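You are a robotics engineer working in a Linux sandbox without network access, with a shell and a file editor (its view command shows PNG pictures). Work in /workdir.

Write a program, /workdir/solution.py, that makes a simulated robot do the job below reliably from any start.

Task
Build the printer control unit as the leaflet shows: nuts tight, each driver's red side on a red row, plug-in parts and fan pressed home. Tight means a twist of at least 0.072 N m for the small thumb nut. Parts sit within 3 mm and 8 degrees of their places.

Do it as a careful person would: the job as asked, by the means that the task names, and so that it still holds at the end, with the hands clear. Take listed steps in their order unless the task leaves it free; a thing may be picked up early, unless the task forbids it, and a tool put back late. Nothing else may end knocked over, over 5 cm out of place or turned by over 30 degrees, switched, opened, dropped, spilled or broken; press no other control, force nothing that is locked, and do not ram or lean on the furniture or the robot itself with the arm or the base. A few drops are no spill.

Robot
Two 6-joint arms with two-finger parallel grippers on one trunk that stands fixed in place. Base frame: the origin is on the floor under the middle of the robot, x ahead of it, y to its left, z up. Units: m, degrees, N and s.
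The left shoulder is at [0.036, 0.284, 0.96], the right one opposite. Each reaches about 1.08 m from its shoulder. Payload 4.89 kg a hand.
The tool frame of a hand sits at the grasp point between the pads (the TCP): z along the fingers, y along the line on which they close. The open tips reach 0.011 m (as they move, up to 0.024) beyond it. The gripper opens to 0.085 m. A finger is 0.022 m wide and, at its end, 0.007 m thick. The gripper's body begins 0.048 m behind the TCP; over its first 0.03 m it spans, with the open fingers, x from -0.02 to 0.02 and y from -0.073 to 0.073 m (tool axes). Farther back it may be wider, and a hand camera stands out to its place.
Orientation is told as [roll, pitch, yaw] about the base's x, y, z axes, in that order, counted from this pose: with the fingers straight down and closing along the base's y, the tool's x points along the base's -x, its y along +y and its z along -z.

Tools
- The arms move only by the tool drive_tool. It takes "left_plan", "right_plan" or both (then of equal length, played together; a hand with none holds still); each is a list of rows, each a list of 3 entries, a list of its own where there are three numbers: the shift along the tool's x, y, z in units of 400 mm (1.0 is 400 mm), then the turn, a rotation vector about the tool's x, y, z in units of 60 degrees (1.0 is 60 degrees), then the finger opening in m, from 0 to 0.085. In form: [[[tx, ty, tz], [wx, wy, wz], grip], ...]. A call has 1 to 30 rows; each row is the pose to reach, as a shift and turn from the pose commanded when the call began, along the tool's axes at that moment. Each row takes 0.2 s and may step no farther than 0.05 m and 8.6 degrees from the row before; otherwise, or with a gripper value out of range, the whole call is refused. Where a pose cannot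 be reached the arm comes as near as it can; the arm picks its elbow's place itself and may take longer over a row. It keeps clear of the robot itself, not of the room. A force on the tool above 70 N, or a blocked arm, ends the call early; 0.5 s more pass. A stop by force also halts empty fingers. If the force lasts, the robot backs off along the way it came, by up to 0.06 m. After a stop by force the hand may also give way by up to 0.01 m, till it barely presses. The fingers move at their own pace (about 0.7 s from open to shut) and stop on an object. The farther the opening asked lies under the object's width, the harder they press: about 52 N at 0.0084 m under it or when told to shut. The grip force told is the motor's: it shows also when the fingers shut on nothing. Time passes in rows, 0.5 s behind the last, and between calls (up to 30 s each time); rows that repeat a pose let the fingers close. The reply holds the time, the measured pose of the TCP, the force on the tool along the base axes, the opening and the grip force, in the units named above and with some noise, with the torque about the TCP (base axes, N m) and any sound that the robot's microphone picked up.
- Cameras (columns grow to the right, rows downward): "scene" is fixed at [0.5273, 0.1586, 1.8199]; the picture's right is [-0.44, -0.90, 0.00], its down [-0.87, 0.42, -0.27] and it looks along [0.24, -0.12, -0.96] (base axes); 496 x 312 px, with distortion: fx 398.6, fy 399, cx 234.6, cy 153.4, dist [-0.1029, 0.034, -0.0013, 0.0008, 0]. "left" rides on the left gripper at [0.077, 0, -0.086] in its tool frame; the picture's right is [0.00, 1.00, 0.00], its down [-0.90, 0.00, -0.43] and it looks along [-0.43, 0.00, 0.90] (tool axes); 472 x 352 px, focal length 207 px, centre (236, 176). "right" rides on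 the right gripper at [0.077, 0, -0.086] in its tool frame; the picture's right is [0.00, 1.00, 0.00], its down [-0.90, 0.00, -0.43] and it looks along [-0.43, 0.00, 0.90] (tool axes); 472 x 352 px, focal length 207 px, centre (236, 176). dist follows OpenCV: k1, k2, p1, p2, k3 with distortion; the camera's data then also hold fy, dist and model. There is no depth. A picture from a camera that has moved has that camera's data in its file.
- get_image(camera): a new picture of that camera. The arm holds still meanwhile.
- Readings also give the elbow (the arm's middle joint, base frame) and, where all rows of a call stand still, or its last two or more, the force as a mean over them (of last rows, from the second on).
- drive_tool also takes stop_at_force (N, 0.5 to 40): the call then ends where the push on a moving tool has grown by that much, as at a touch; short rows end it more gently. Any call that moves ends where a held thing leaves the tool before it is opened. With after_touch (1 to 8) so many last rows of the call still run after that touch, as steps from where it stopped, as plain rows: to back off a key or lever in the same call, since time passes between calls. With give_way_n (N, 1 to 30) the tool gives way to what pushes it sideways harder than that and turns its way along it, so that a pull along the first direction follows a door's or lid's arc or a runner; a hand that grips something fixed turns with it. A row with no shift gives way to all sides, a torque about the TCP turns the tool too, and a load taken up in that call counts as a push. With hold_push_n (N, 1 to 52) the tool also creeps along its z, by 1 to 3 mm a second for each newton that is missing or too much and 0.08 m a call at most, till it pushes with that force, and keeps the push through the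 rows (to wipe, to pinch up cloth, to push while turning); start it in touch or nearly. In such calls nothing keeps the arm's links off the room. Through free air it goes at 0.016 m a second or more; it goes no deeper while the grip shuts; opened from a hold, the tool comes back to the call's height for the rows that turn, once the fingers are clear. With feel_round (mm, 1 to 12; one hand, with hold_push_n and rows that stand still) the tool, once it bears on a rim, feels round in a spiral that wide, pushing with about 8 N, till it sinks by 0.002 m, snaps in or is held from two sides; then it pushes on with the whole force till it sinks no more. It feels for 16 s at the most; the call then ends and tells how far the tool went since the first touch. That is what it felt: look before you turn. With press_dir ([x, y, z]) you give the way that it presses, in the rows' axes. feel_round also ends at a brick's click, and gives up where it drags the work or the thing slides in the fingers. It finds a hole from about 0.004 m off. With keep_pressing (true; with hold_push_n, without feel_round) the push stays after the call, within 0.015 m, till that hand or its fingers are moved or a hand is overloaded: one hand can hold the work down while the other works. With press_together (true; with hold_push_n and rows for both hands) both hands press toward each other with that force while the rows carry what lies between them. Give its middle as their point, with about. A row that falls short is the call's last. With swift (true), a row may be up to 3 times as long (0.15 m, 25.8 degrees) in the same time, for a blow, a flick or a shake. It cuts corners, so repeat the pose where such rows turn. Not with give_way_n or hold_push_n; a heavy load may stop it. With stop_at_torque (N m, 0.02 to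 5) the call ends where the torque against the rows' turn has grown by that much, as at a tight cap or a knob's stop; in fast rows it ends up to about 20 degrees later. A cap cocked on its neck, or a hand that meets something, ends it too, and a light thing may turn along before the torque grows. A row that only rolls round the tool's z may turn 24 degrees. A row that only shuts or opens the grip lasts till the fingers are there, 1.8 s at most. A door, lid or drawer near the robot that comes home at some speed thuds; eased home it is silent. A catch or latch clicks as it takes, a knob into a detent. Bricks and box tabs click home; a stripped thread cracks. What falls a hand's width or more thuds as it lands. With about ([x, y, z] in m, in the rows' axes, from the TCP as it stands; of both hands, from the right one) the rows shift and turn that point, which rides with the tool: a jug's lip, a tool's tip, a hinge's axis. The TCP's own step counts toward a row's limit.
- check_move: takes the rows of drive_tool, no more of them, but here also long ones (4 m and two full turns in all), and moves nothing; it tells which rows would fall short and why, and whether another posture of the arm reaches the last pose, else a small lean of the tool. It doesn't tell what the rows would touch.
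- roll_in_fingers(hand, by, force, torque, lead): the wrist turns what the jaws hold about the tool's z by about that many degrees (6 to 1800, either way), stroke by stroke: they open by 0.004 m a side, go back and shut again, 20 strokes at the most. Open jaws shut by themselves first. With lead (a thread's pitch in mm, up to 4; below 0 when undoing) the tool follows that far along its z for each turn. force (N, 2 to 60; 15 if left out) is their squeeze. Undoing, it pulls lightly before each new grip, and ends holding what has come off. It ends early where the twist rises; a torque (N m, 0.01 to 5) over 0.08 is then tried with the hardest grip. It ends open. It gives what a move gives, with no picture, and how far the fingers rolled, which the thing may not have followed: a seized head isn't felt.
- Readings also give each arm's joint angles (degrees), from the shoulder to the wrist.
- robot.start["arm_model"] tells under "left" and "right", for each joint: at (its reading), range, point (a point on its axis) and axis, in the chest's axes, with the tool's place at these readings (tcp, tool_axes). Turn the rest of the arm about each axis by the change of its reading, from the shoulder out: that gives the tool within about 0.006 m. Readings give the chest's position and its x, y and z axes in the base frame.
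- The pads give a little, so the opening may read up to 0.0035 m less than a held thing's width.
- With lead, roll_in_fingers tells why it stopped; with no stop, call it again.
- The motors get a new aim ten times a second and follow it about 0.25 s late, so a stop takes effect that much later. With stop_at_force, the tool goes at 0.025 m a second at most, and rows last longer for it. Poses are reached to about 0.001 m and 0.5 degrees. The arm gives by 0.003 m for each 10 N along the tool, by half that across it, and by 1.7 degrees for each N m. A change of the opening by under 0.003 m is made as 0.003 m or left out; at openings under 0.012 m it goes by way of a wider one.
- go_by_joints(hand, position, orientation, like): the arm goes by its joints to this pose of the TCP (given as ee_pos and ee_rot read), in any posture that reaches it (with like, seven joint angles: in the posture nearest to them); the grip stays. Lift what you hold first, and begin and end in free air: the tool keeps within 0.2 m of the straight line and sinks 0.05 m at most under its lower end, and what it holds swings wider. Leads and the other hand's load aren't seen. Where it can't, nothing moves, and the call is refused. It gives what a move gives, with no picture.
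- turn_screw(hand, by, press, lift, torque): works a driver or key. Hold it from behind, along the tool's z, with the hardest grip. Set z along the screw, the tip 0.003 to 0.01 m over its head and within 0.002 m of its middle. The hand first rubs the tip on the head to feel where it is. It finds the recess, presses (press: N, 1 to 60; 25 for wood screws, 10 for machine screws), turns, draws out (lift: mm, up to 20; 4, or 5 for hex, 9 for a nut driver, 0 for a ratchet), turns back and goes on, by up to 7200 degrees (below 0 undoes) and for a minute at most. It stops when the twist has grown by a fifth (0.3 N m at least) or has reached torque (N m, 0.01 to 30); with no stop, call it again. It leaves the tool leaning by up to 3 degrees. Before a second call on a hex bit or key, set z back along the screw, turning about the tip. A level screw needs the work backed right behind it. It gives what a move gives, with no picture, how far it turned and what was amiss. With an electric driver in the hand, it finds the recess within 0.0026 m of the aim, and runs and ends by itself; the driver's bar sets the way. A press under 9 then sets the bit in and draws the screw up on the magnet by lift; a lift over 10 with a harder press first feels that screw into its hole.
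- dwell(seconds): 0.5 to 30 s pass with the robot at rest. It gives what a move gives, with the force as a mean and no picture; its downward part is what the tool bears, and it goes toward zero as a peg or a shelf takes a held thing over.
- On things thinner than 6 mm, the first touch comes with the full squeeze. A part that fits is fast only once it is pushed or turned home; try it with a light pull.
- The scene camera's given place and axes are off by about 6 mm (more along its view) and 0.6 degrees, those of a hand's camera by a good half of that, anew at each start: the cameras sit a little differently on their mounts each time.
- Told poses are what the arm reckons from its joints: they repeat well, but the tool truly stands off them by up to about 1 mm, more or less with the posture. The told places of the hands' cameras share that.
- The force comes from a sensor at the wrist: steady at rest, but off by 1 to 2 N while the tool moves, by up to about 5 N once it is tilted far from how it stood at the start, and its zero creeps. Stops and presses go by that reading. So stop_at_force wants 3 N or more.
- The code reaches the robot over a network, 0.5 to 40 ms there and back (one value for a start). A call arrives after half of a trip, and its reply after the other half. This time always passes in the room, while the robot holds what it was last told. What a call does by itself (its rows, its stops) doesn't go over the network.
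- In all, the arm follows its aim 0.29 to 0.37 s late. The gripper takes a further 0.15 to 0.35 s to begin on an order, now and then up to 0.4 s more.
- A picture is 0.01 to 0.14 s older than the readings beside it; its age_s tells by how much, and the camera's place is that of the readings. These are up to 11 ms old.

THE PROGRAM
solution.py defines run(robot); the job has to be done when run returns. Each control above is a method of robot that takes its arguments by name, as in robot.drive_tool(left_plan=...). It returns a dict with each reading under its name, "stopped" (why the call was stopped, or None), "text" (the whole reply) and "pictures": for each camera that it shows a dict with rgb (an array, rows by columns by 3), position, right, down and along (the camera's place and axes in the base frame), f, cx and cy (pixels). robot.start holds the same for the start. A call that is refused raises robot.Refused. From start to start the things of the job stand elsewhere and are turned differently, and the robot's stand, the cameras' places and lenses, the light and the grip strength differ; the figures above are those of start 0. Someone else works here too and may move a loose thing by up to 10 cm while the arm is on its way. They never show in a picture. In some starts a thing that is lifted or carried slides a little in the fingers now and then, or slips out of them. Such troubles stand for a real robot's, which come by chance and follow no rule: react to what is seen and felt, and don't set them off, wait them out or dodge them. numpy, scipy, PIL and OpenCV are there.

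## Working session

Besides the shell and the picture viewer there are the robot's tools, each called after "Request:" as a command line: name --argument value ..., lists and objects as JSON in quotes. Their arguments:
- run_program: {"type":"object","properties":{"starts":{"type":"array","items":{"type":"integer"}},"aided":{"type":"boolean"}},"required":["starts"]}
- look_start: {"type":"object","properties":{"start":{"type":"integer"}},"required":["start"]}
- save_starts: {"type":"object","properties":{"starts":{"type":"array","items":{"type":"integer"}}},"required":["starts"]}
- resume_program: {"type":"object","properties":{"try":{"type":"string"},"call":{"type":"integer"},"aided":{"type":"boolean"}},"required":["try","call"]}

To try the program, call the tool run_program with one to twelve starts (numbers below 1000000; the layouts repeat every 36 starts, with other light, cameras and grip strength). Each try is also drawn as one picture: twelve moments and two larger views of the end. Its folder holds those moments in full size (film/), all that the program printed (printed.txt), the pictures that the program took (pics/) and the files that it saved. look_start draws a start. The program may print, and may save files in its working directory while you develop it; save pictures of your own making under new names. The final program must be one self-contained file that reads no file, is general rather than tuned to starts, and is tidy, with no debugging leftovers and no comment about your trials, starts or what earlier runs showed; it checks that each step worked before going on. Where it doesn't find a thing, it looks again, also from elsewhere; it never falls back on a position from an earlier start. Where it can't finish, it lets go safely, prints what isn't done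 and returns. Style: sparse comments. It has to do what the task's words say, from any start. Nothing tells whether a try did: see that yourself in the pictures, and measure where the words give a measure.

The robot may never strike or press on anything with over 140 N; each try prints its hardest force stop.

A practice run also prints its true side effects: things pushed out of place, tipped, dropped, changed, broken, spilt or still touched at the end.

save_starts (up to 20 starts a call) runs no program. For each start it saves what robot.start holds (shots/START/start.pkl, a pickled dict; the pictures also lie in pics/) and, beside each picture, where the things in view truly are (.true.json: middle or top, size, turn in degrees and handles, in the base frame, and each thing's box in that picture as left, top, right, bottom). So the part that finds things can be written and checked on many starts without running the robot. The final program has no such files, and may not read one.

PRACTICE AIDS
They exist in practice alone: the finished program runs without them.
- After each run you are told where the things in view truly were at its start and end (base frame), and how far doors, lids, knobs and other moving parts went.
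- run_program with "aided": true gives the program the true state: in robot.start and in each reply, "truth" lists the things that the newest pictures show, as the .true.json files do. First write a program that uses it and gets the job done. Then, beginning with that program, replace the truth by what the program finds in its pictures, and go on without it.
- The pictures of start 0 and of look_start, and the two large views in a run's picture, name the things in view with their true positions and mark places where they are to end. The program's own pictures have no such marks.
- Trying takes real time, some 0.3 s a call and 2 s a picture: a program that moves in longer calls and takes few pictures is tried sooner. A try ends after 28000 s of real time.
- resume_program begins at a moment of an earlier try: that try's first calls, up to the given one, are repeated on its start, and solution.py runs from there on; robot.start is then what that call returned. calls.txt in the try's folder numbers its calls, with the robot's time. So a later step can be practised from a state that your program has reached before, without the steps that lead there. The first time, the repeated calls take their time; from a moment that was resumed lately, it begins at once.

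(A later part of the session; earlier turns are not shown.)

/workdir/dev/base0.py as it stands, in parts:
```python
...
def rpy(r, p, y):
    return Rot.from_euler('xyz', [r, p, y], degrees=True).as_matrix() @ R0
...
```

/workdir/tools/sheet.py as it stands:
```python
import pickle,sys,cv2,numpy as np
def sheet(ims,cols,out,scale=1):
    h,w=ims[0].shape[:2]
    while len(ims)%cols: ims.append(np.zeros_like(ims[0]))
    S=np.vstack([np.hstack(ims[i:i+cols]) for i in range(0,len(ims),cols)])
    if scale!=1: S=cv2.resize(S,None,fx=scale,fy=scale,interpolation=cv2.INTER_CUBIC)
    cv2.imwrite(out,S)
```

View /workdir/v/a.png

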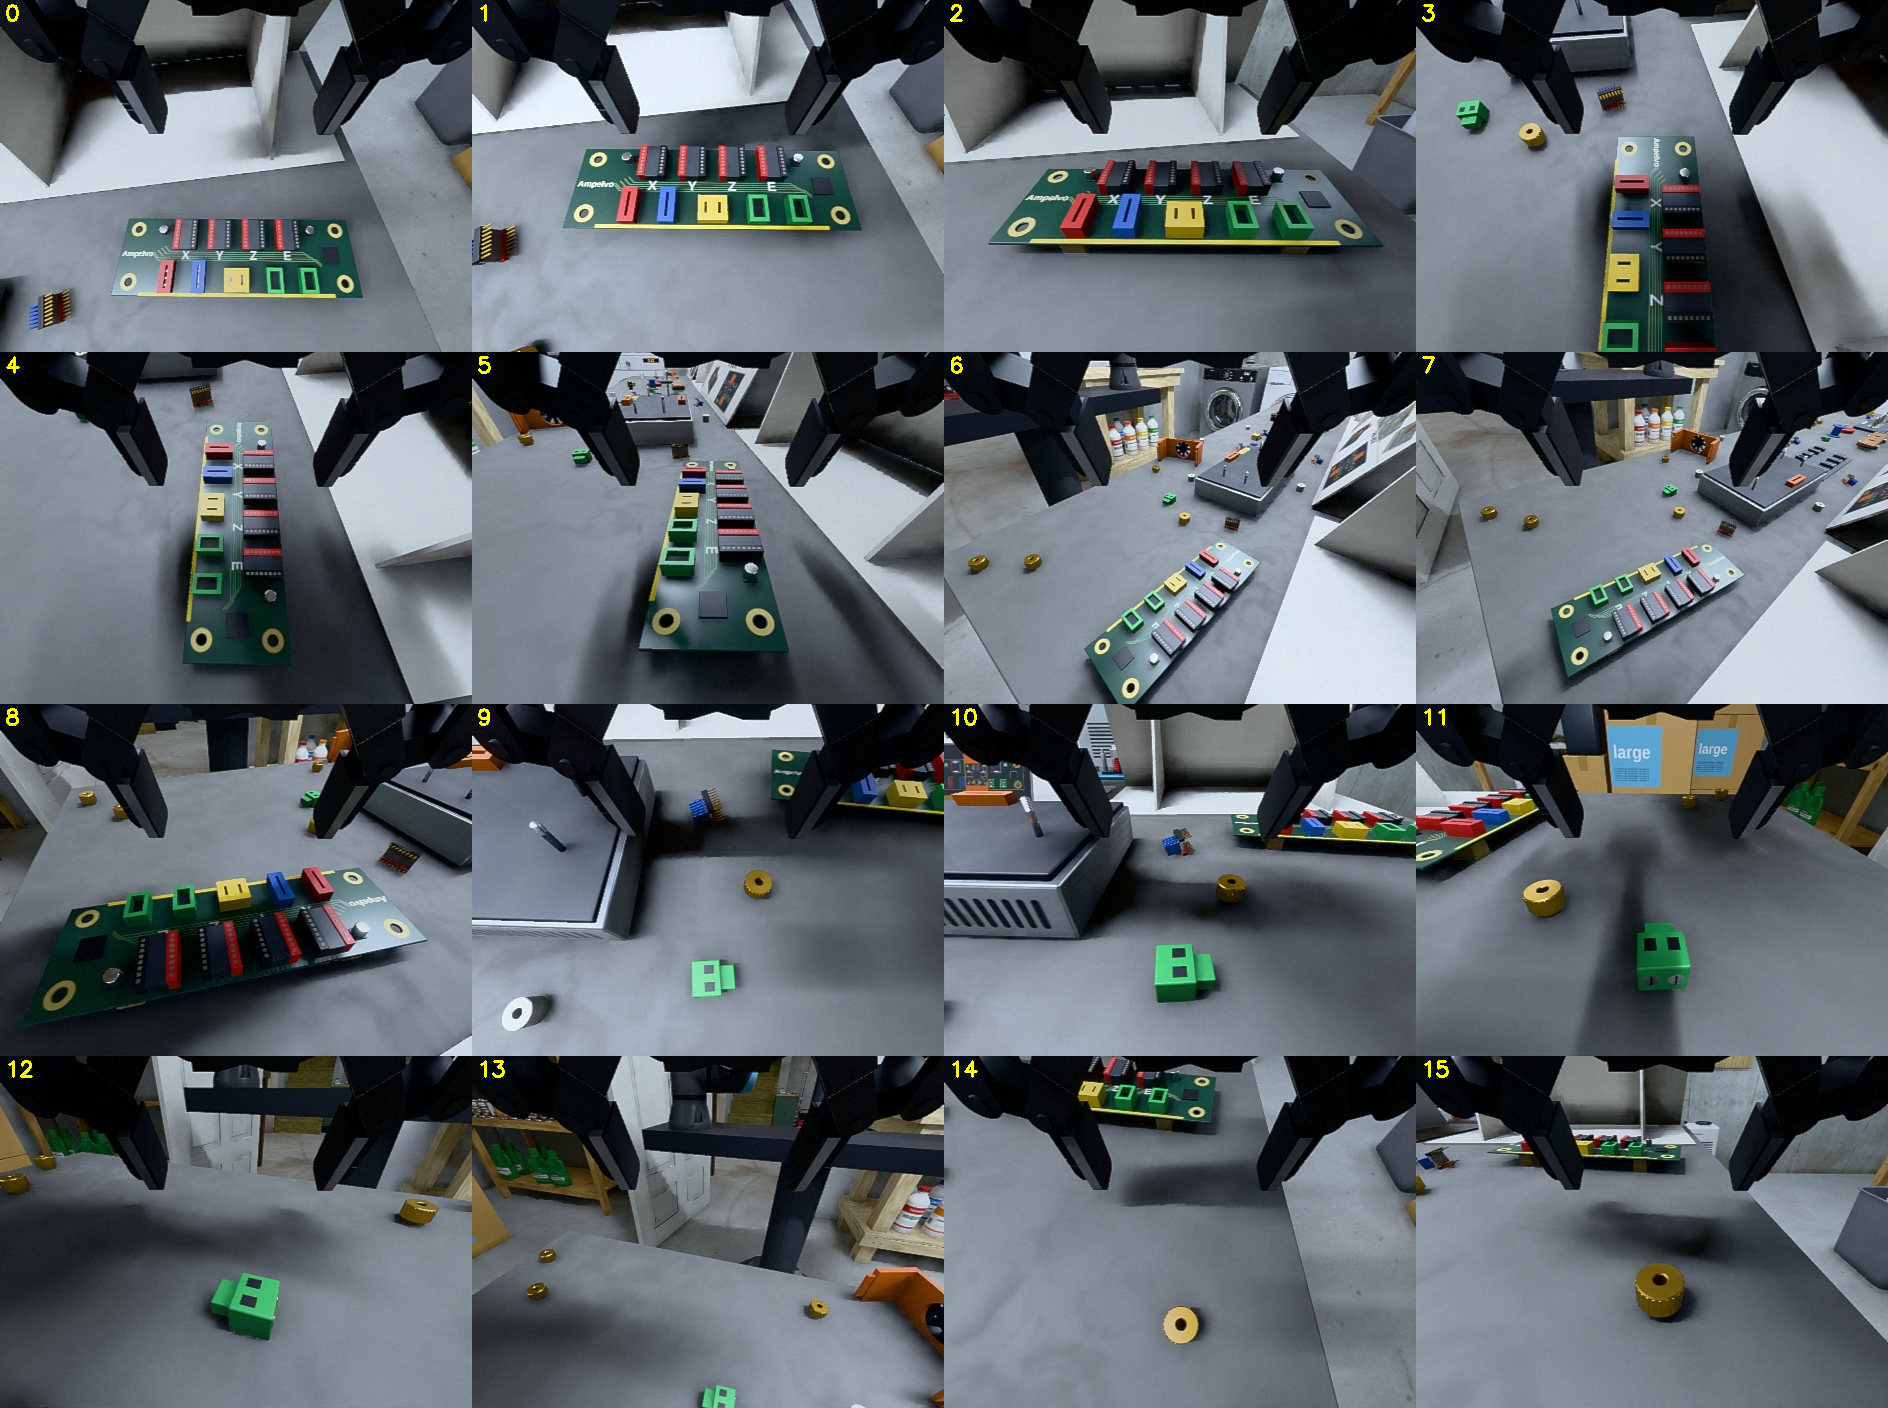

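View /workdir/v/b.png

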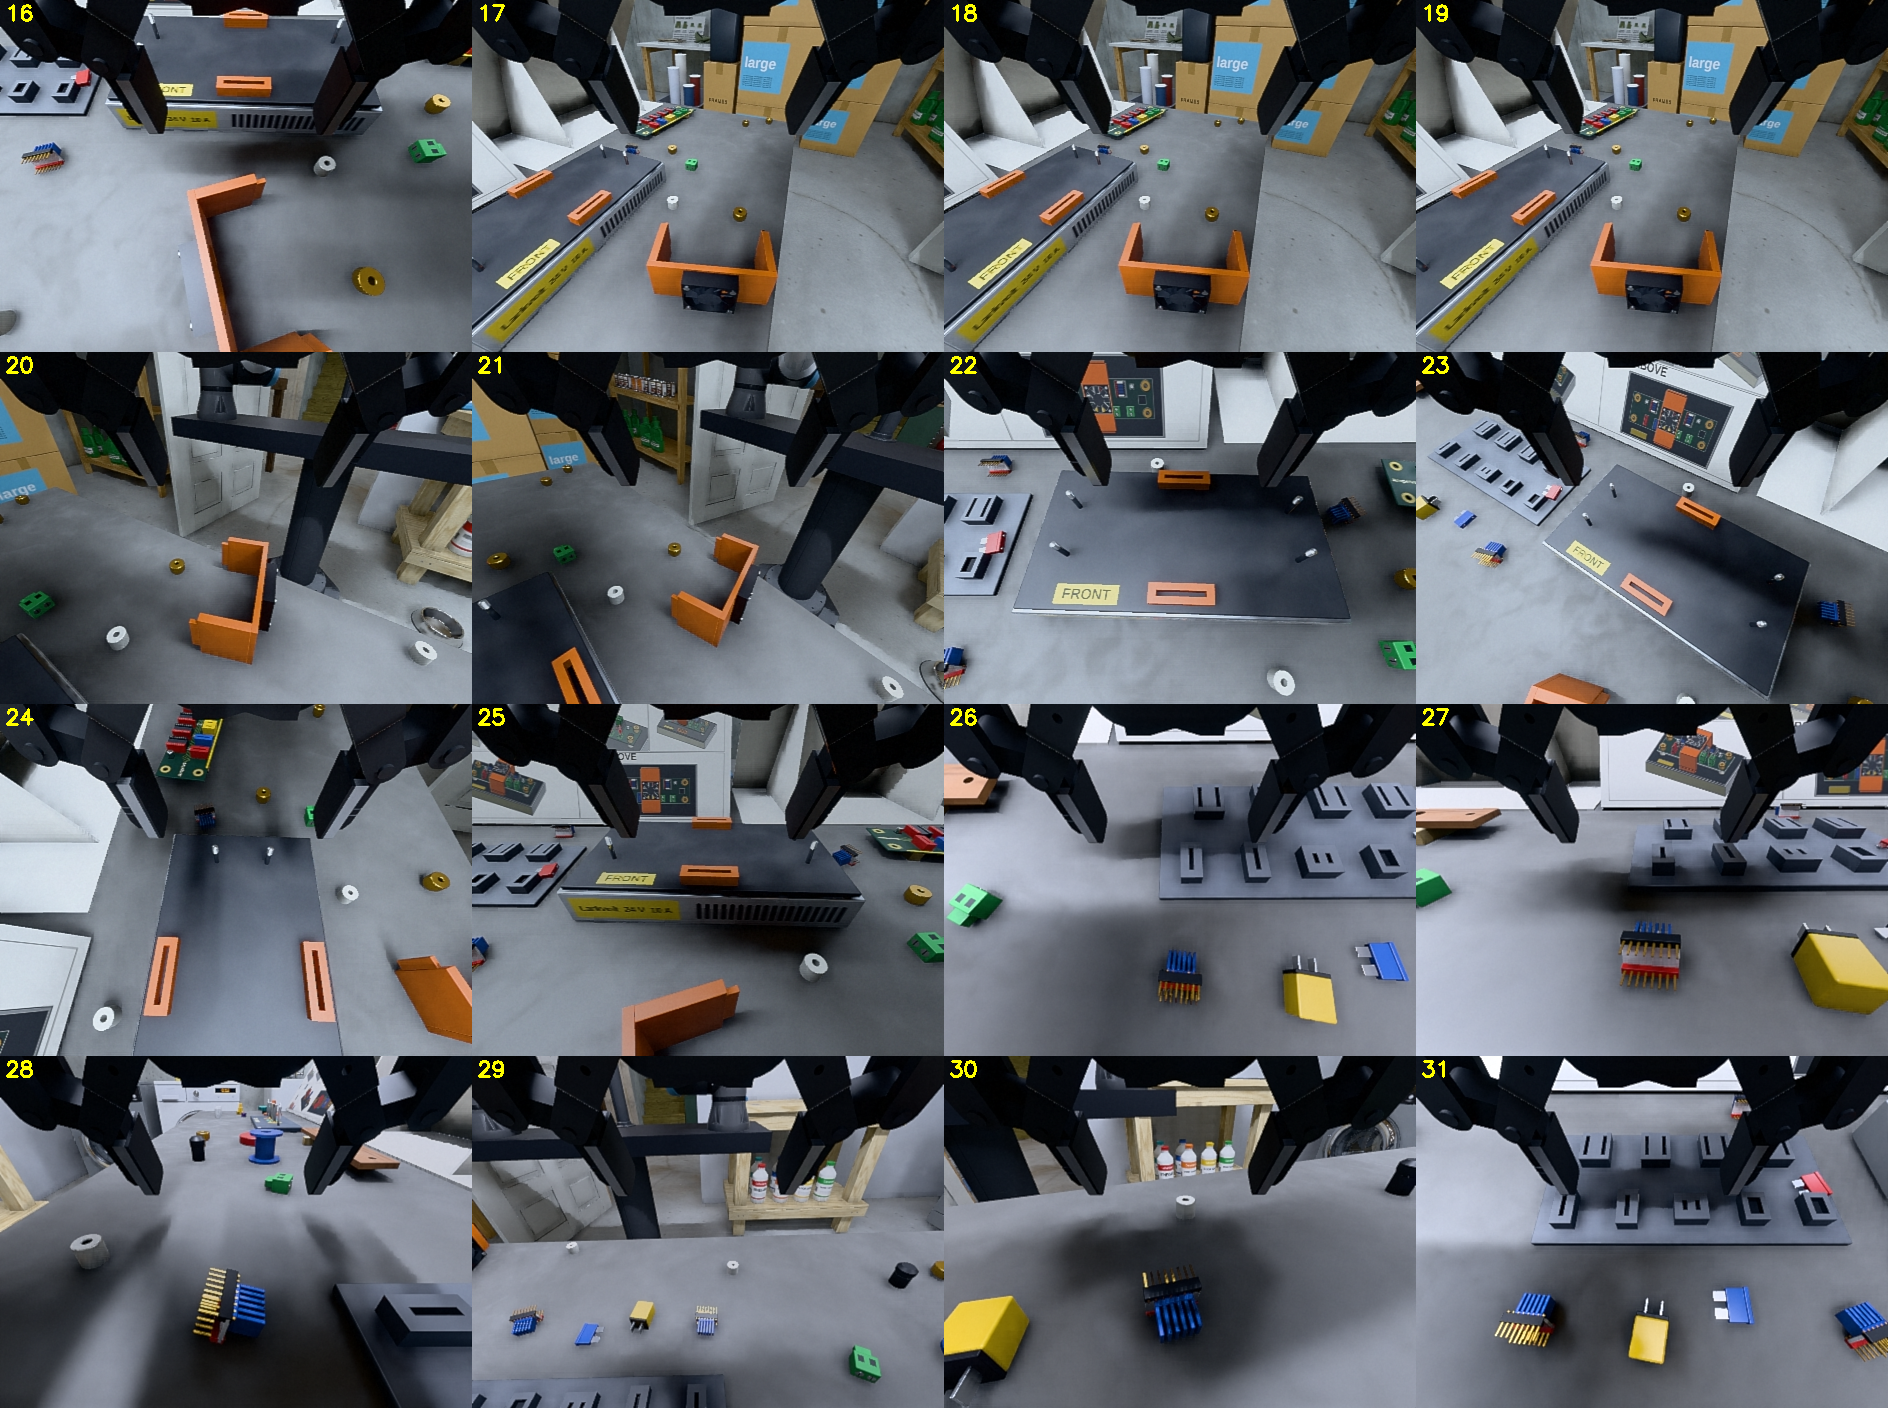

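View /workdir/v/c.png

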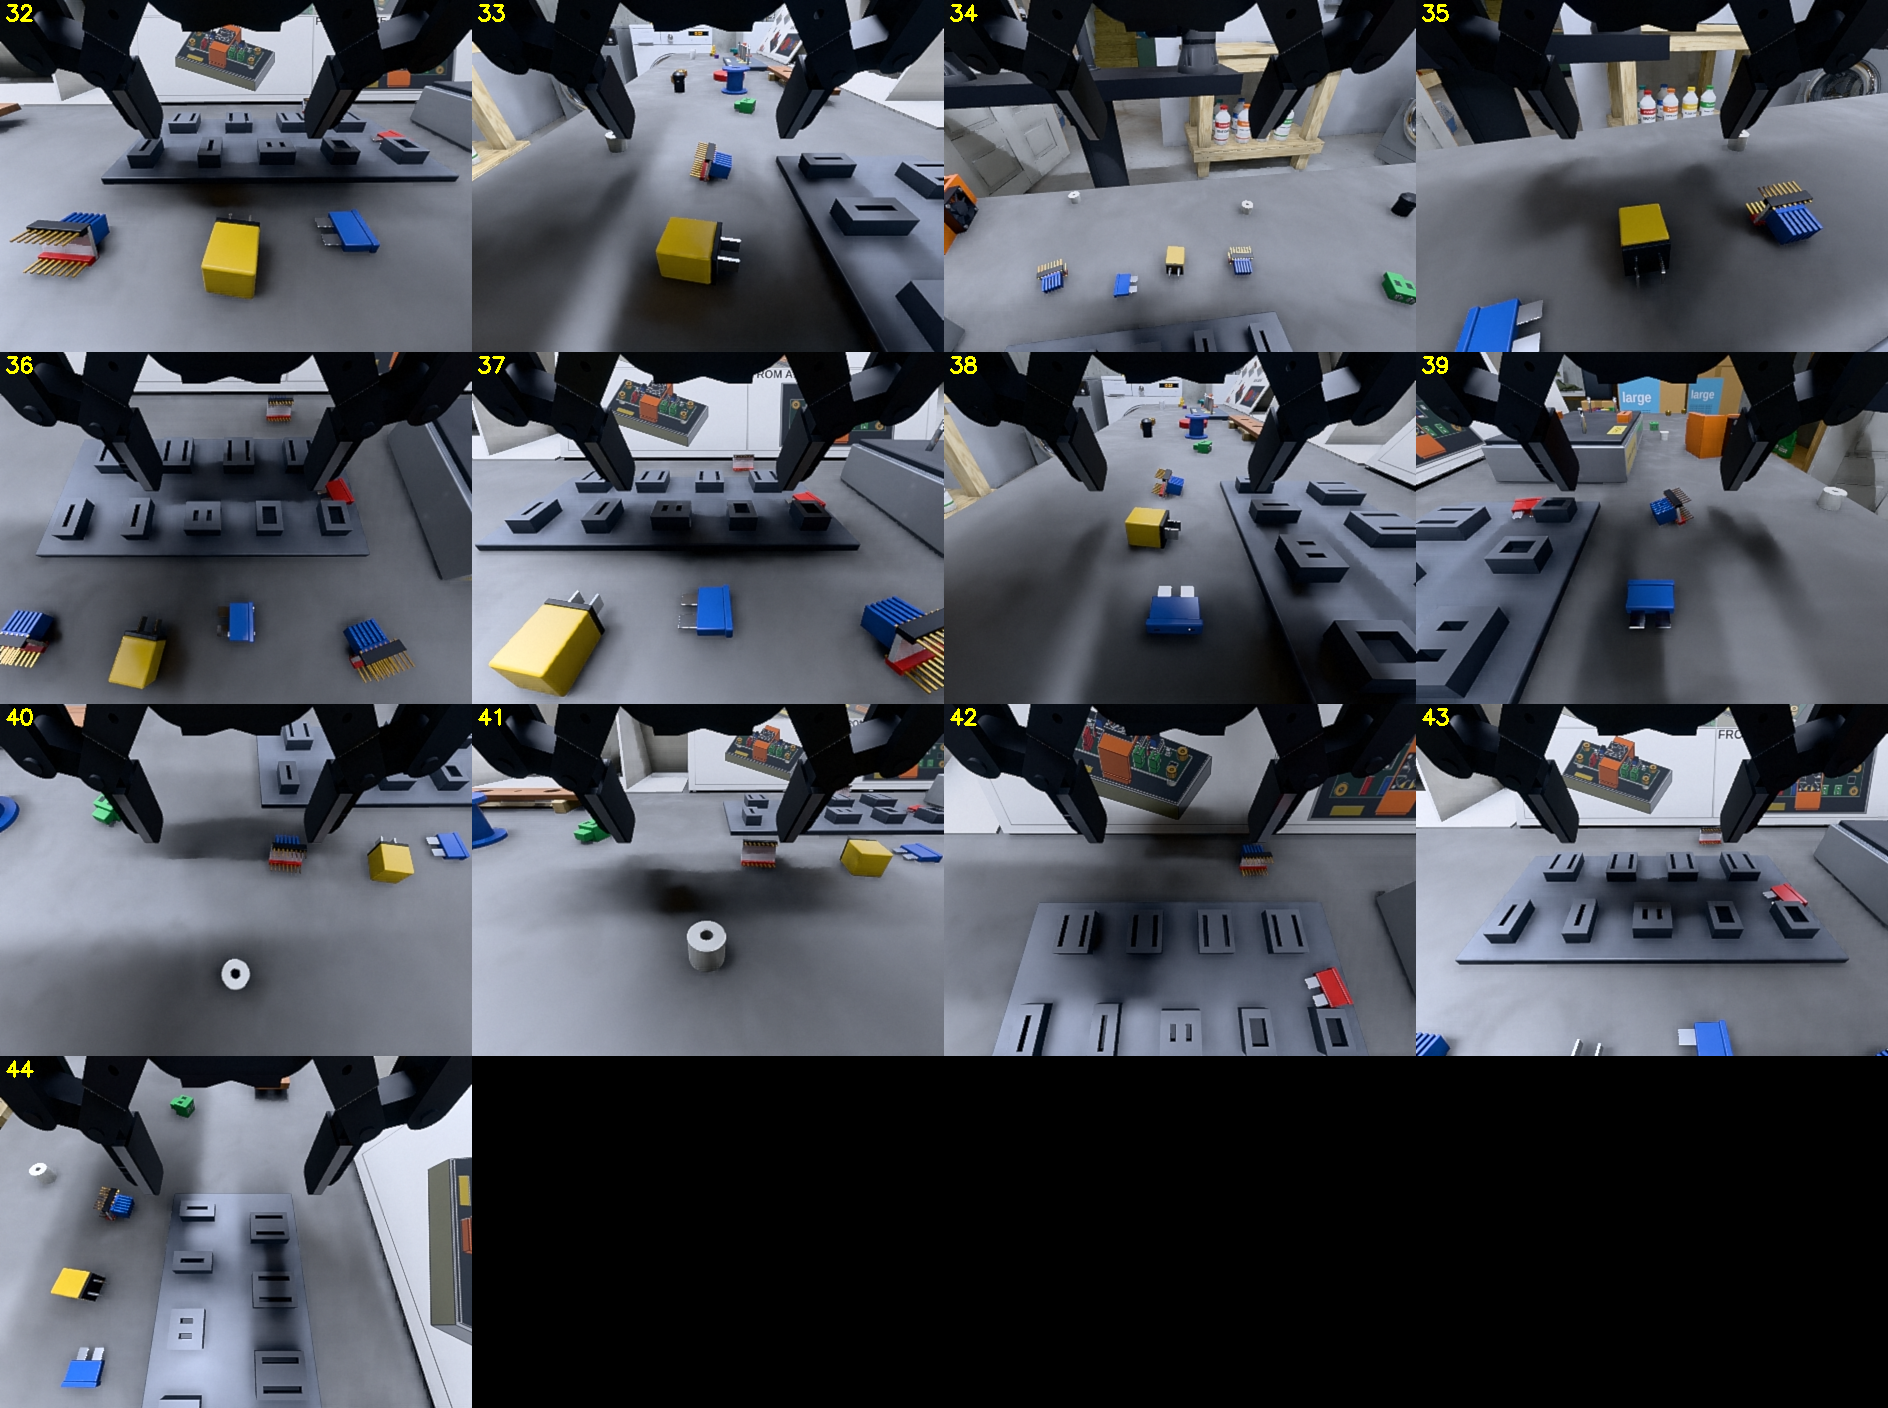

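```bash
cd /workdir; python3 -c "
import sys; sys.path.insert(0,'dev'); sys.path.insert(0,'tools')
from base0 import *
from sheet import sheet
np.set_printoptions(precision=4,suppress=True,linewidth=200)
ims=[]
for i in range(36):
    s=pickle.load(open(f'shots/{i}/start.pkl','rb'))
    out=[]
    for h in ('left','right'):
        p=s['pictures'][h]; R=rpy(*s[h+'_ee_rot']); t=np.array(s[h+'_ee_pos'])
        out+=[np.round(R.T@(p['position']-t),3),np.round(R.T@p['along'],2),p['f'],p.get('dist'),p['rgb'].shape[:2]]
    print(i,*out,s['chest position'],s['arm_model']['left']['point'][0])
    ims.append(cv2.resize(s['pictures']['left']['rgb'][::-1,::-1,::-1],(314,234),interpolation=cv2.INTER_AREA))
sheet(ims,6,'v/a.png')
"
```

```text
0 [ 0.077 -0.    -0.087] [-0.43 -0.    0.9 ] 207.3 None (352, 472) [ 0.078 -0.    -0.086] [-0.43 -0.    0.9 ] 207.3 None (352, 472) [-0.0001, 0.0001, 0.9601] [0.06, 0.42, 0.0]
1 [ 0.077  0.    -0.087] [-0.43 -0.    0.9 ] 207.3 None (352, 472) [ 0.077  0.002 -0.086] [-0.43  0.    0.9 ] 207.3 None (352, 472) [-0.0001, 0.0001, 0.9603] [0.06, 0.42, 0.0]
2 [ 0.077  0.    -0.087] [-0.43  0.    0.9 ] 207.3 None (352, 472) [ 0.077  0.001 -0.086] [-0.43  0.    0.9 ] 207.3 None (352, 472) [0.0, 0.0001, 0.96] [0.06, 0.42, 0.0]
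3 [ 0.077 -0.    -0.087] [-0.43  0.    0.9 ] 207.3 None (352, 472) [ 0.077 -0.001 -0.086] [-0.43  0.    0.9 ] 207.3 None (352, 472) [-0.0002, 0.0001, 0.9601] [0.06, 0.42, 0.0]
4 [ 0.077 -0.    -0.087] [-0.43 -0.    0.9 ] 207.3 None (352, 472) [ 0.077 -0.002 -0.086] [-0.43 -0.    0.9 ] 207.3 None (352, 472) [0.0001, -0.0, 0.96] [0.06, 0.42, 0.0]
5 [ 0.076  0.    -0.087] [-0.43 -0.    0.9 ] 207.3 None (352, 472) [ 0.075 -0.001 -0.086] [-0.43  0.    0.9 ] 207.3 None (352, 472) [-0.0, 0.0001, 0.9601] [0.06, 0.42, 0.0]
6 [ 0.077 -0.001 -0.087] [-0.43 -0.    0.9 ] 207.3 None (352, 472) [ 0.078  0.    -0.086] [-0.43 -0.    0.9 ] 207.3 None (352, 472) [-0.0003, 0.0, 0.9598] [0.06, 0.42, 0.0]
7 [ 0.077 -0.001 -0.087] [-0.43 -0.    0.9 ] 207.3 None (352, 472) [ 0.078 -0.001 -0.086] [-0.43  0.    0.9 ] 207.3 None (352, 472) [0.0001, -0.0, 0.9601] [0.06, 0.42, 0.0]
8 [ 0.077 -0.    -0.087] [-0.43  0.    0.9 ] 207.3 None (352, 472) [ 0.077 -0.001 -0.086] [-0.43  0.    0.9 ] 207.3 None (352, 472) [0.0001, 0.0001, 0.9599] [0.06, 0.42, 0.0]
9 [ 0.076 -0.001 -0.087] [-0.43  0.    0.9 ] 207.3 None (352, 472) [ 0.077 -0.002 -0.086] [-0.43 -0.    0.9 ] 207.3 None (352, 472) [0.0, 0.0001, 0.9601] [0.06, 0.42, 0.0]
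10 [ 0.076 -0.    -0.087] [-0.43 -0.    0.9 ] 207.3 None (352, 472) [ 0.077 -0.001 -0.086] [-0.43 -0.    0.9 ] 207.3 None (352, 472) [-0.0001, 0.0001, 0.9599] [0.06, 0.42, 0.0]
11 [ 0.076 -0.001 -0.087] [-0.43  0.    0.9 ] 207.3 None (352, 472) [ 0.077 -0.002 -0.086] [-0.43  0.    0.9 ] 207.3 None (352, 472) [-0.0001, -0.0, 0.9601] [0.06, 0.42, 0.0]
12 [ 0.077  0.001 -0.087] [-0.43  0.    0.9 ] 207.3 None (352, 472) [ 0.076  0.001 -0.086] [-0.43  0.    0.9 ] 207.3 None (352, 472) [0.0001, 0.0001, 0.9601] [0.06, 0.42, 0.0]
13 [ 0.077  0.001 -0.087] [-0.43  0.    0.9 ] 207.3 None (352, 472) [ 0.075  0.    -0.086] [-0.43  0.    0.9 ] 207.3 None (352, 472) [-0.0001, 0.0002, 0.9599] [0.06, 0.42, 0.0]
14 [ 0.077 -0.    -0.087] [-0.43 -0.    0.9 ] 207.3 None (352, 472) [ 0.077 -0.001 -0.086] [-0.43  0.    0.9 ] 207.3 None (352, 472) [0.0001, -0.0002, 0.96] [0.06, 0.42, 0.0]
15 [ 0.076 -0.    -0.087] [-0.43  0.    0.9 ] 207.3 None (352, 472) [ 0.076 -0.001 -0.086] [-0.43  0.    0.9 ] 207.3 None (352, 472) [0.0002, 0.0, 0.9601] [0.06, 0.42, 0.0]
16 [ 0.077  0.    -0.087] [-0.43  0.    0.9 ] 207.3 None (352, 472) [ 0.077  0.001 -0.086] [-0.43 -0.    0.9 ] 207.3 None (352, 472) [0.0001, 0.0001, 0.96] [0.06, 0.42, 0.0]
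17 [ 0.077 -0.    -0.087] [-0.43 -0.    0.9 ] 207.3 None (352, 472) [ 0.078  0.    -0.086] [-0.43 -0.    0.9 ] 207.3 None (352, 472) [-0.0, -0.0, 0.9601] [0.06, 0.42, 0.0]
18 [ 0.076  0.    -0.087] [-0.43  0.    0.9 ] 207.3 None (352, 472) [ 0.076  0.    -0.086] [-0.43 -0.    0.9 ] 207.3 None (352, 472) [0.0001, 0.0001, 0.9602] [0.06, 0.42, 0.0]
19 [ 0.077  0.    -0.087] [-0.43 -0.    0.9 ] 207.3 None (352, 472) [ 0.076  0.001 -0.086] [-0.43 -0.    0.9 ] 207.3 None (352, 472) [0.0001, -0.0001, 0.96] [0.06, 0.42, 0.0]
20 [ 0.077 -0.001 -0.087] [-0.43  0.    0.9 ] 207.3 None (352, 472) [ 0.077 -0.001 -0.086] [-0.43 -0.    0.9 ] 207.3 None (352, 472) [-0.0001, -0.0002, 0.9601] [0.06, 0.42, 0.0]
21 [ 0.077 -0.001 -0.087] [-0.43  0.    0.9 ] 207.3 None (352, 472) [ 0.078 -0.    -0.086] [-0.43  0.    0.9 ] 207.3 None (352, 472) [0.0, -0.0, 0.96] [0.06, 0.42, 0.0]
22 [ 0.078 -0.    -0.087] [-0.43  0.    0.9 ] 207.3 None (352, 472) [ 0.078  0.001 -0.086] [-0.43  0.    0.9 ] 207.3 None (352, 472) [-0.0001, -0.0001, 0.9599] [0.06, 0.42, 0.0]
23 [ 0.077 -0.    -0.087] [-0.43  0.    0.9 ] 207.3 None (352, 472) [ 0.078  0.    -0.084] [-0.43  0.    0.9 ] 207.3 None (352, 472) [0.0, 0.0001, 0.96] [0.06, 0.42, 0.0]
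24 [ 0.077  0.001 -0.087] [-0.43  0.    0.9 ] 207.3 None (352, 472) [ 0.076  0.001 -0.086] [-0.43  0.    0.9 ] 207.3 None (352, 472) [0.0001, -0.0001, 0.96] [0.06, 0.42, 0.0]
25 [ 0.077  0.    -0.087] [-0.43  0.    0.9 ] 207.3 None (352, 472) [ 0.076  0.    -0.086] [-0.43  0.    0.9 ] 207.3 None (352, 472) [-0.0002, 0.0001, 0.9599] [0.06, 0.42, 0.0]
26 [ 0.077  0.    -0.087] [-0.43 -0.    0.9 ] 207.3 None (352, 472) [ 0.076  0.001 -0.086] [-0.43 -0.    0.9 ] 207.3 None (352, 472) [0.0001, -0.0002, 0.9601] [0.06, 0.42, 0.0]
27 [ 0.077 -0.001 -0.087] [-0.43  0.    0.9 ] 207.3 None (352, 472) [ 0.078 -0.001 -0.086] [-0.43  0.    0.9 ] 207.3 None (352, 472) [0.0001, -0.0, 0.96] [0.06, 0.42, 0.0]
28 [ 0.077 -0.    -0.087] [-0.43  0.    0.9 ] 207.3 None (352, 472) [ 0.078 -0.001 -0.086] [-0.43  0.    0.9 ] 207.3 None (352, 472) [-0.0003, -0.0, 0.9601] [0.06, 0.42, 0.0]
29 [ 0.076 -0.001 -0.087] [-0.43  0.    0.9 ] 207.3 None (352, 472) [ 0.078 -0.001 -0.086] [-0.43  0.    0.9 ] 207.3 None (352, 472) [-0.0, -0.0001, 0.96] [0.06, 0.42, 0.0]
30 [ 0.078 -0.001 -0.087] [-0.43  0.    0.9 ] 207.3 None (352, 472) [ 0.078  0.001 -0.086] [-0.43  0.    0.9 ] 207.3 None (352, 472) [0.0, -0.0001, 0.9599] [0.06, 0.42, 0.0]
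31 [ 0.077 -0.    -0.087] [-0.43 -0.    0.9 ] 207.3 None (352, 472) [ 0.077 -0.002 -0.086] [-0.43 -0.    0.9 ] 207.3 None (352, 472) [0.0001, -0.0, 0.96] [0.06, 0.42, 0.0]
32 [ 0.077  0.001 -0.087] [-0.43 -0.    0.9 ] 207.3 None (352, 472) [ 0.076  0.001 -0.086] [-0.43 -0.    0.9 ] 207.3 None (352, 472) [0.0001, -0.0001, 0.9599] [0.06, 0.42, 0.0]
33 [ 0.077 -0.001 -0.087] [-0.43 -0.    0.9 ] 207.3 None (352, 472) [ 0.078 -0.001 -0.086] [-0.43 -0.    0.9 ] 207.3 None (352, 472) [-0.0001, 0.0001, 0.9601] [0.06, 0.42, 0.0]
34 [ 0.077 -0.001 -0.087] [-0.43  0.    0.9 ] 207.3 None (352, 472) [ 0.078 -0.001 -0.086] [-0.43 -0.    0.9 ] 207.3 None (352, 472) [0.0, 0.0002, 0.96] [0.06, 0.42, 0.0]
35 [ 0.077 -0.    -0.087] [-0.43  0.    0.9 ] 207.3 None (352, 472) [ 0.078  0.    -0.086] [-0.43 -0.    0.9 ] 207.3 None (352, 472) [-0.0001, -0.0, 0.9601] [0.06, 0.42, 0.0]
```

View /workdir/v/a.png

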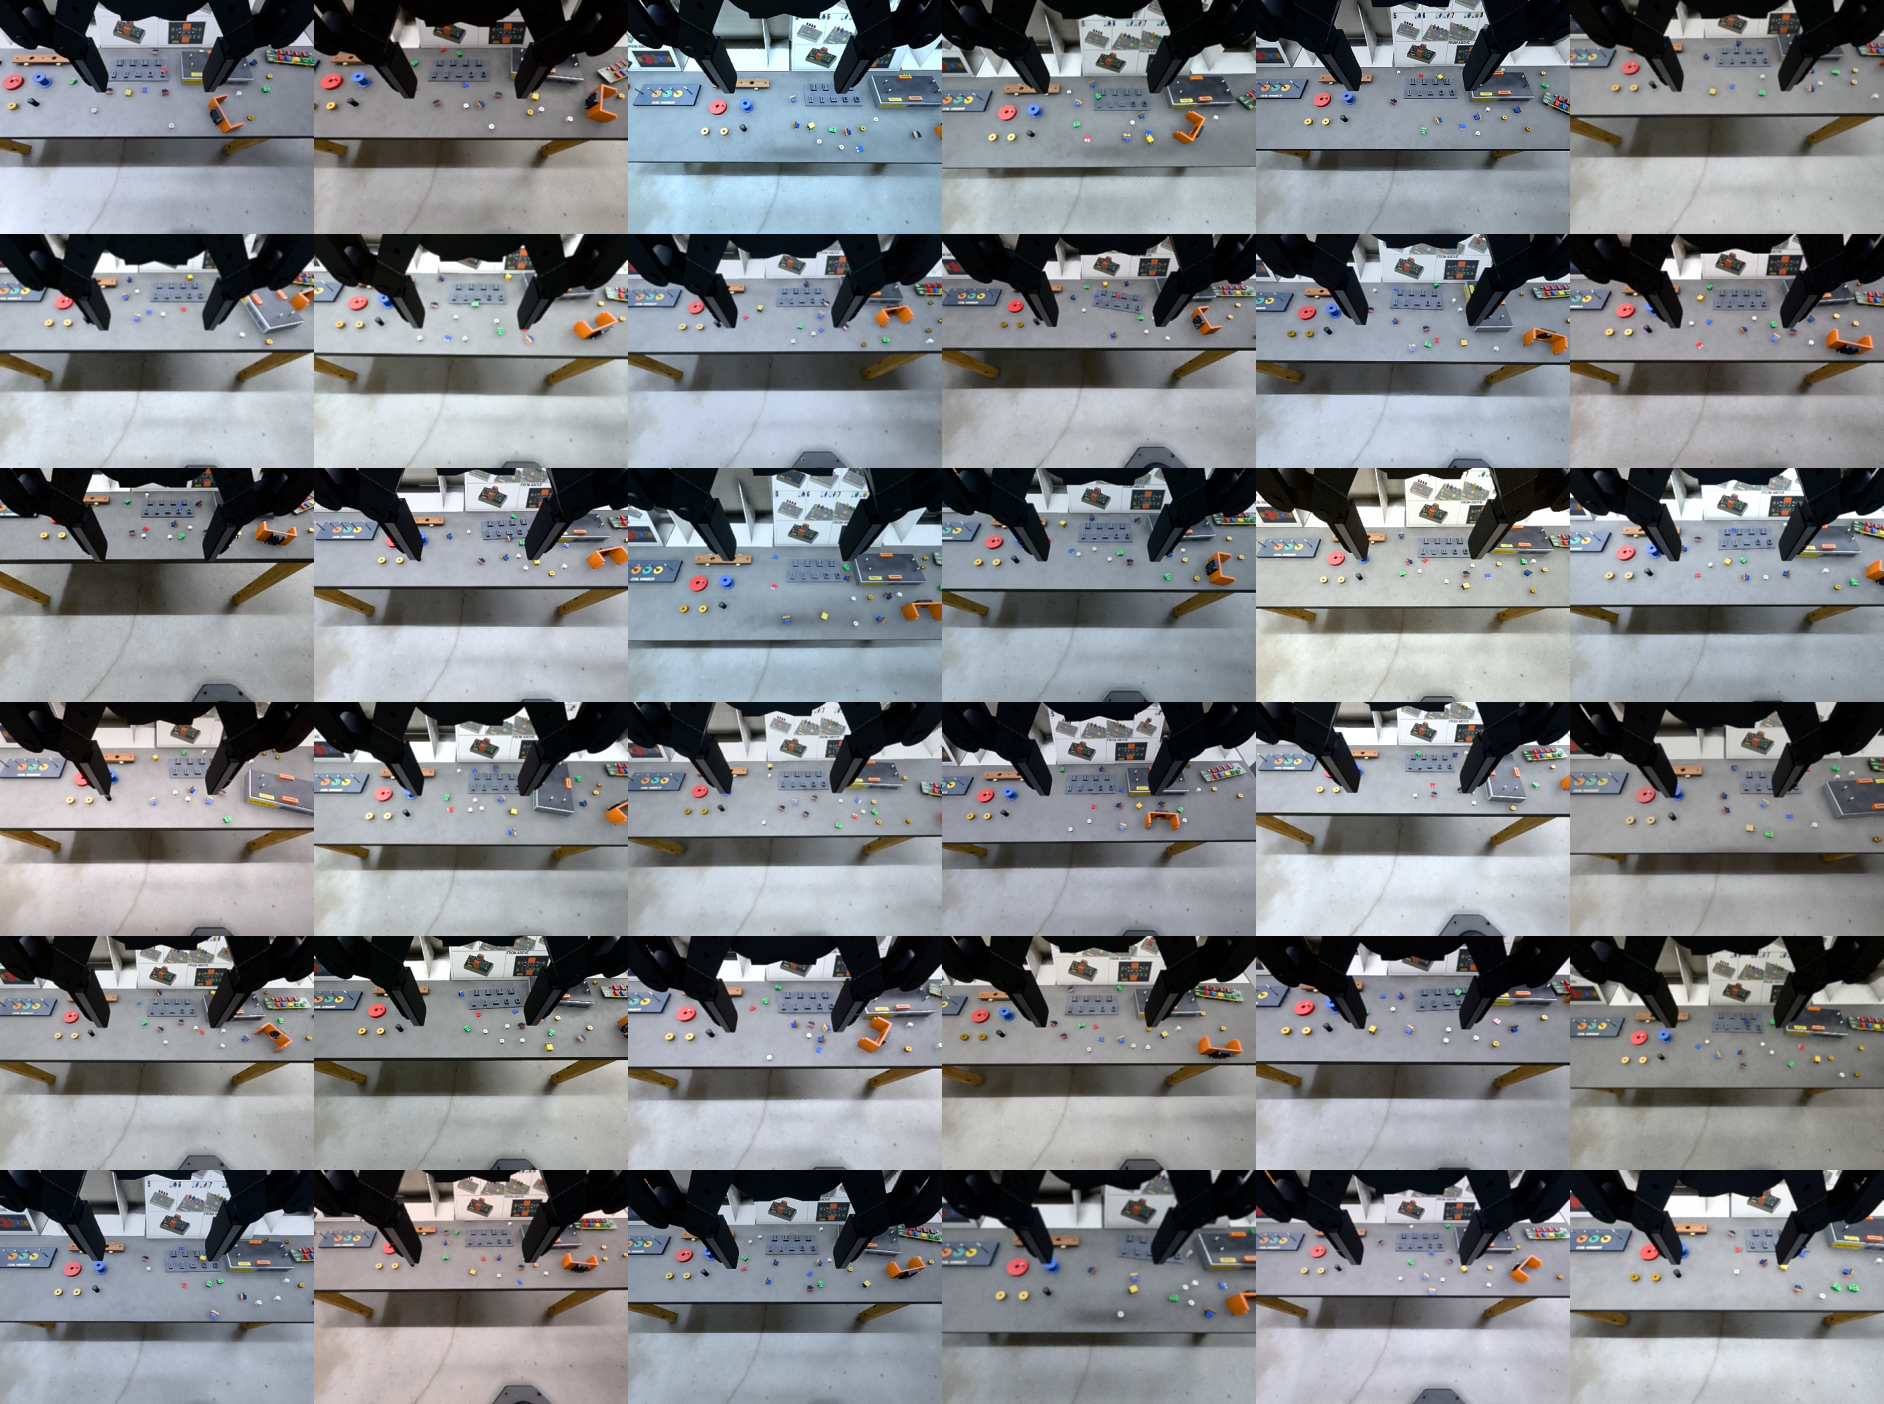

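```bash
cd /workdir; cat > tools/zoom.py <<'EOF'
import pickle,sys,cv2,numpy as np
sys.path.insert(0,'/workdir/tools')
from sheet import sheet
def pic(r): return list(r['pictures'].values())[0] if 'pictures' in r else r
def proj(p,X):
    d=np.asarray(X)-p['position']; z=d@p['along']
    return np.stack([p['cx']+p['f']*(d@p['right'])/z, p['cy']+p['f']*(d@p['down'])/z],-1)
def crop(p,c,half,s,flip=True,gain=1.0):
    x0,y0=int(round(c[0]))-half,int(round(c[1]))-half
    a=cv2.copyMakeBorder(p['rgb'],300,300,300,300,0)[y0+300:y0+300+2*half,x0+300:x0+300+2*half,::-1]
    a=(255*(a/255.)**(1/gain)).astype(np.uint8)
    a=cv2.resize(a,None,fx=s,fy=s,interpolation=cv2.INTER_CUBIC)
    return np.ascontiguousarray(a[::-1,::-1]) if flip else a
EOF
python3 -c "
import sys; sys.path.insert(0,'tools')
from zoom import *
L=pickle.load(open('runs/005_start0/log.pkl','rb'))
D=[0.774,0.337,0.737];Y=[0.77,0.275,0.737];F=[0.781,0.23,0.732];G=[0.778,-0.152,0.736]
it=[(26,D),(27,D),(28,D),(30,D),(32,D),(35,D),(32,Y),(33,Y),(35,Y),(37,F),(38,F),(39,F),(10,G),(11,G),(12,G),(15,[0.738,-0.351,0.736])]
sheet([crop(pic(L[i]),proj(pic(L[i]),X),55,4,gain=1.4) for i,X in it],4,'v/a.png')
"
```

```text
(no output)
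```

View /workdir/v/a.png

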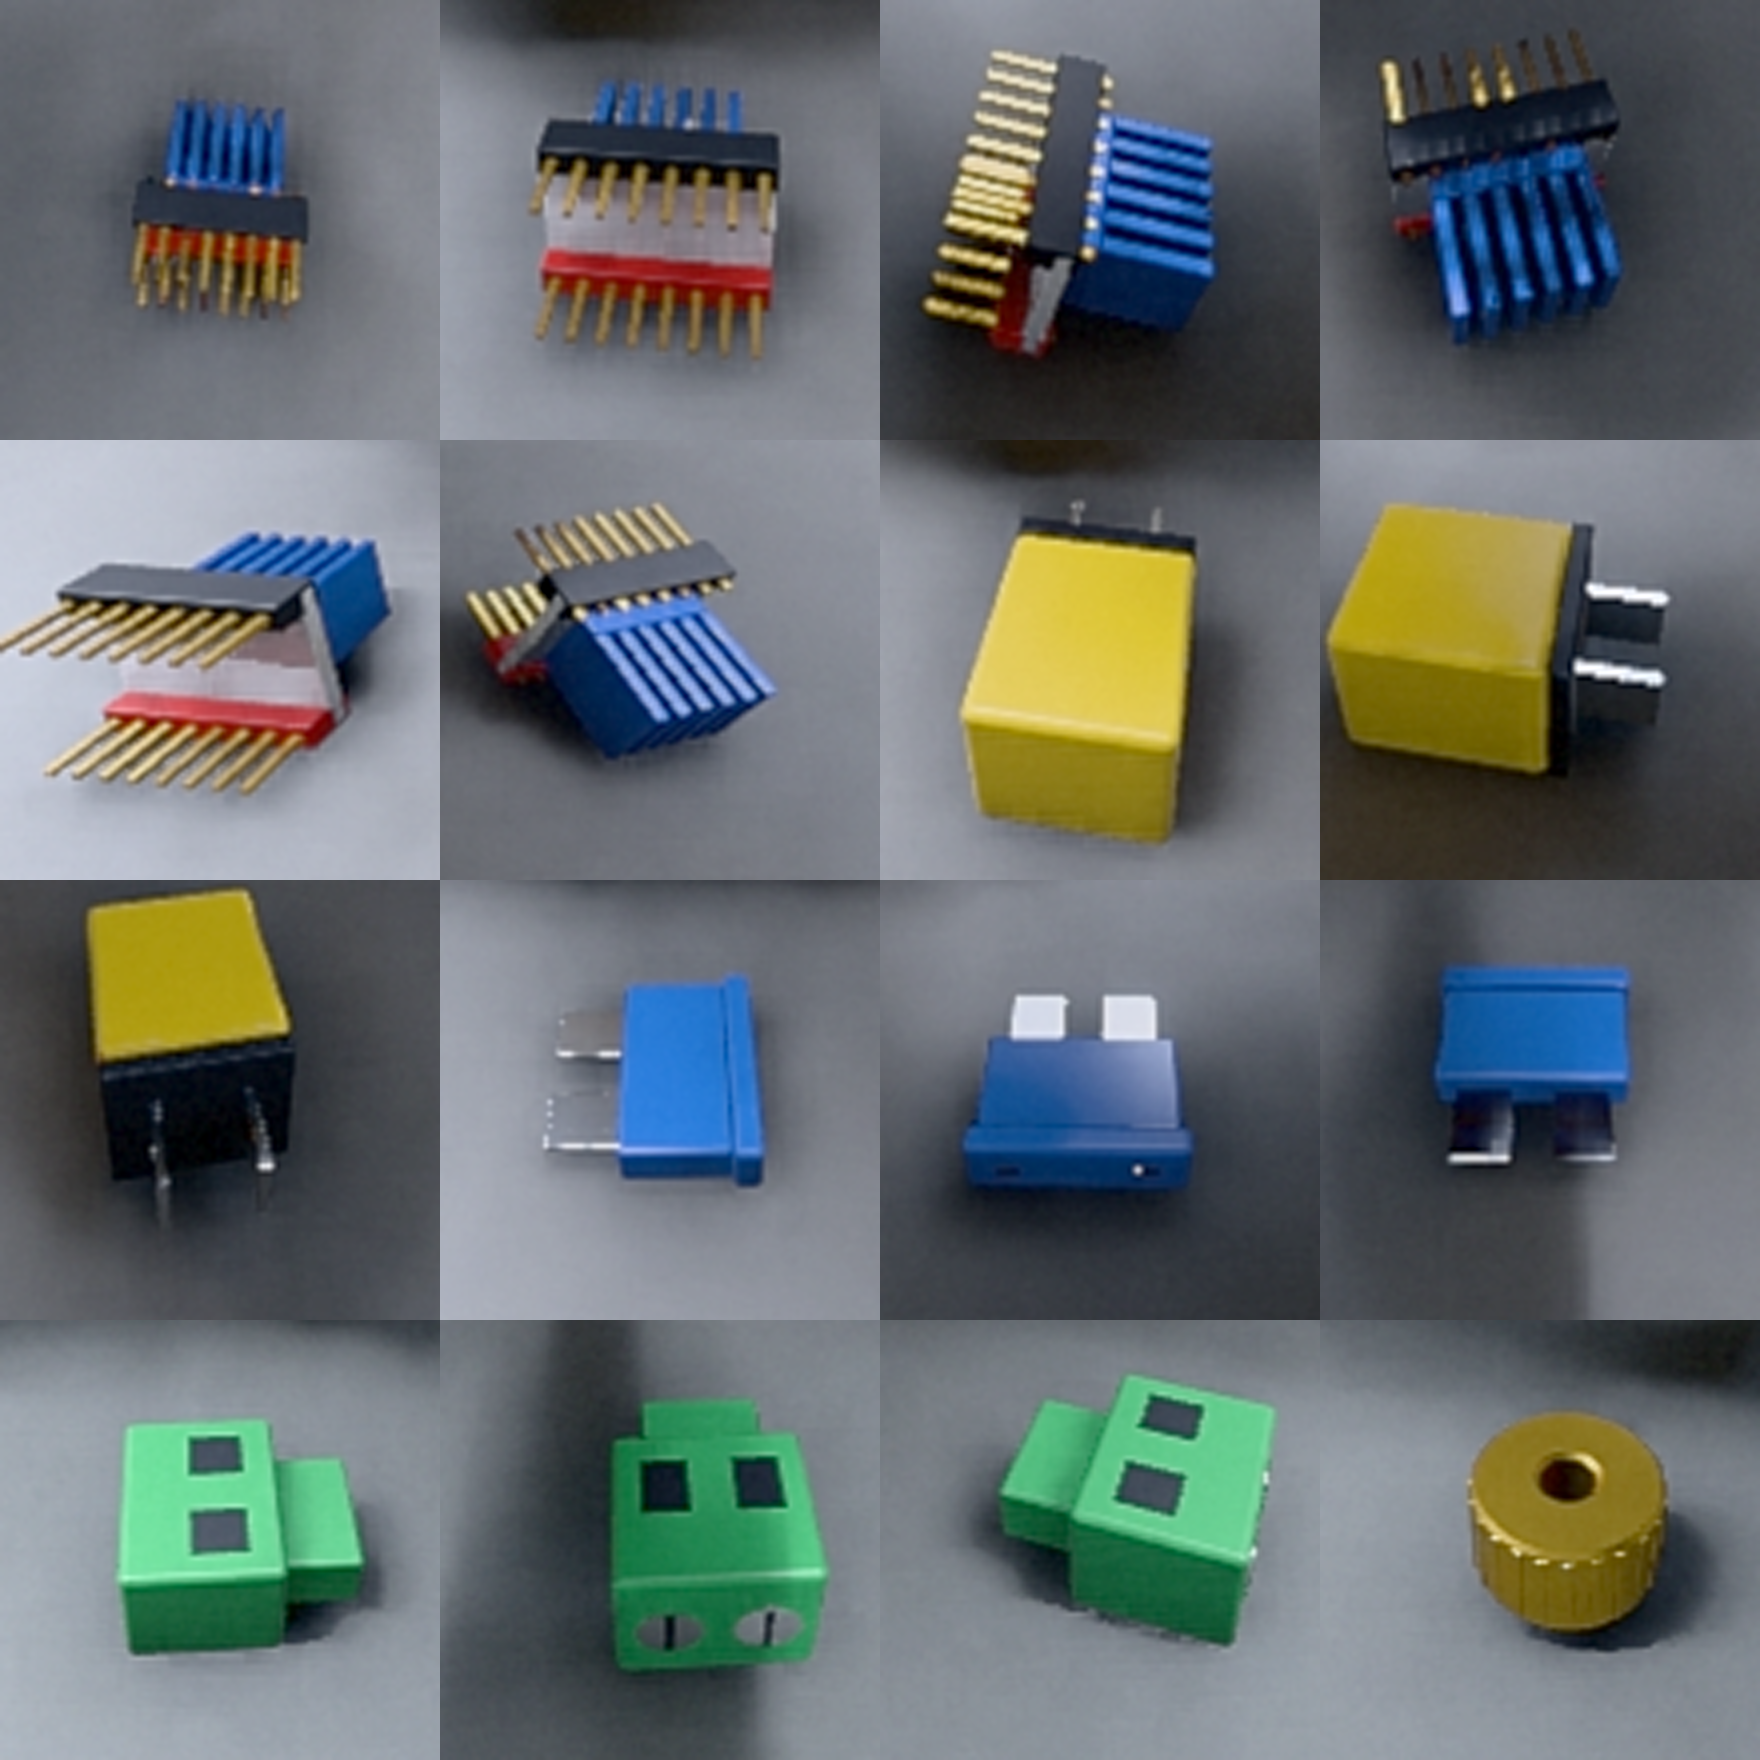

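```bash
cd /workdir; python3 -c "
import sys; sys.path.insert(0,'tools')
from zoom import *
L=pickle.load(open('runs/004_start0/log.pkl','rb'))
def f(x,y): return (471-x,351-y)
it=[(8,f(130,160)),(6,f(160,258)),(12,f(188,183)),(4,f(255,260)),(8,f(270,160)),(6,f(105,160))]
sheet([crop(pic(L[i]),c,78,4,gain=1.3) for i,c in it],3,'v/a.png')
"
```

```text
(no output)
```

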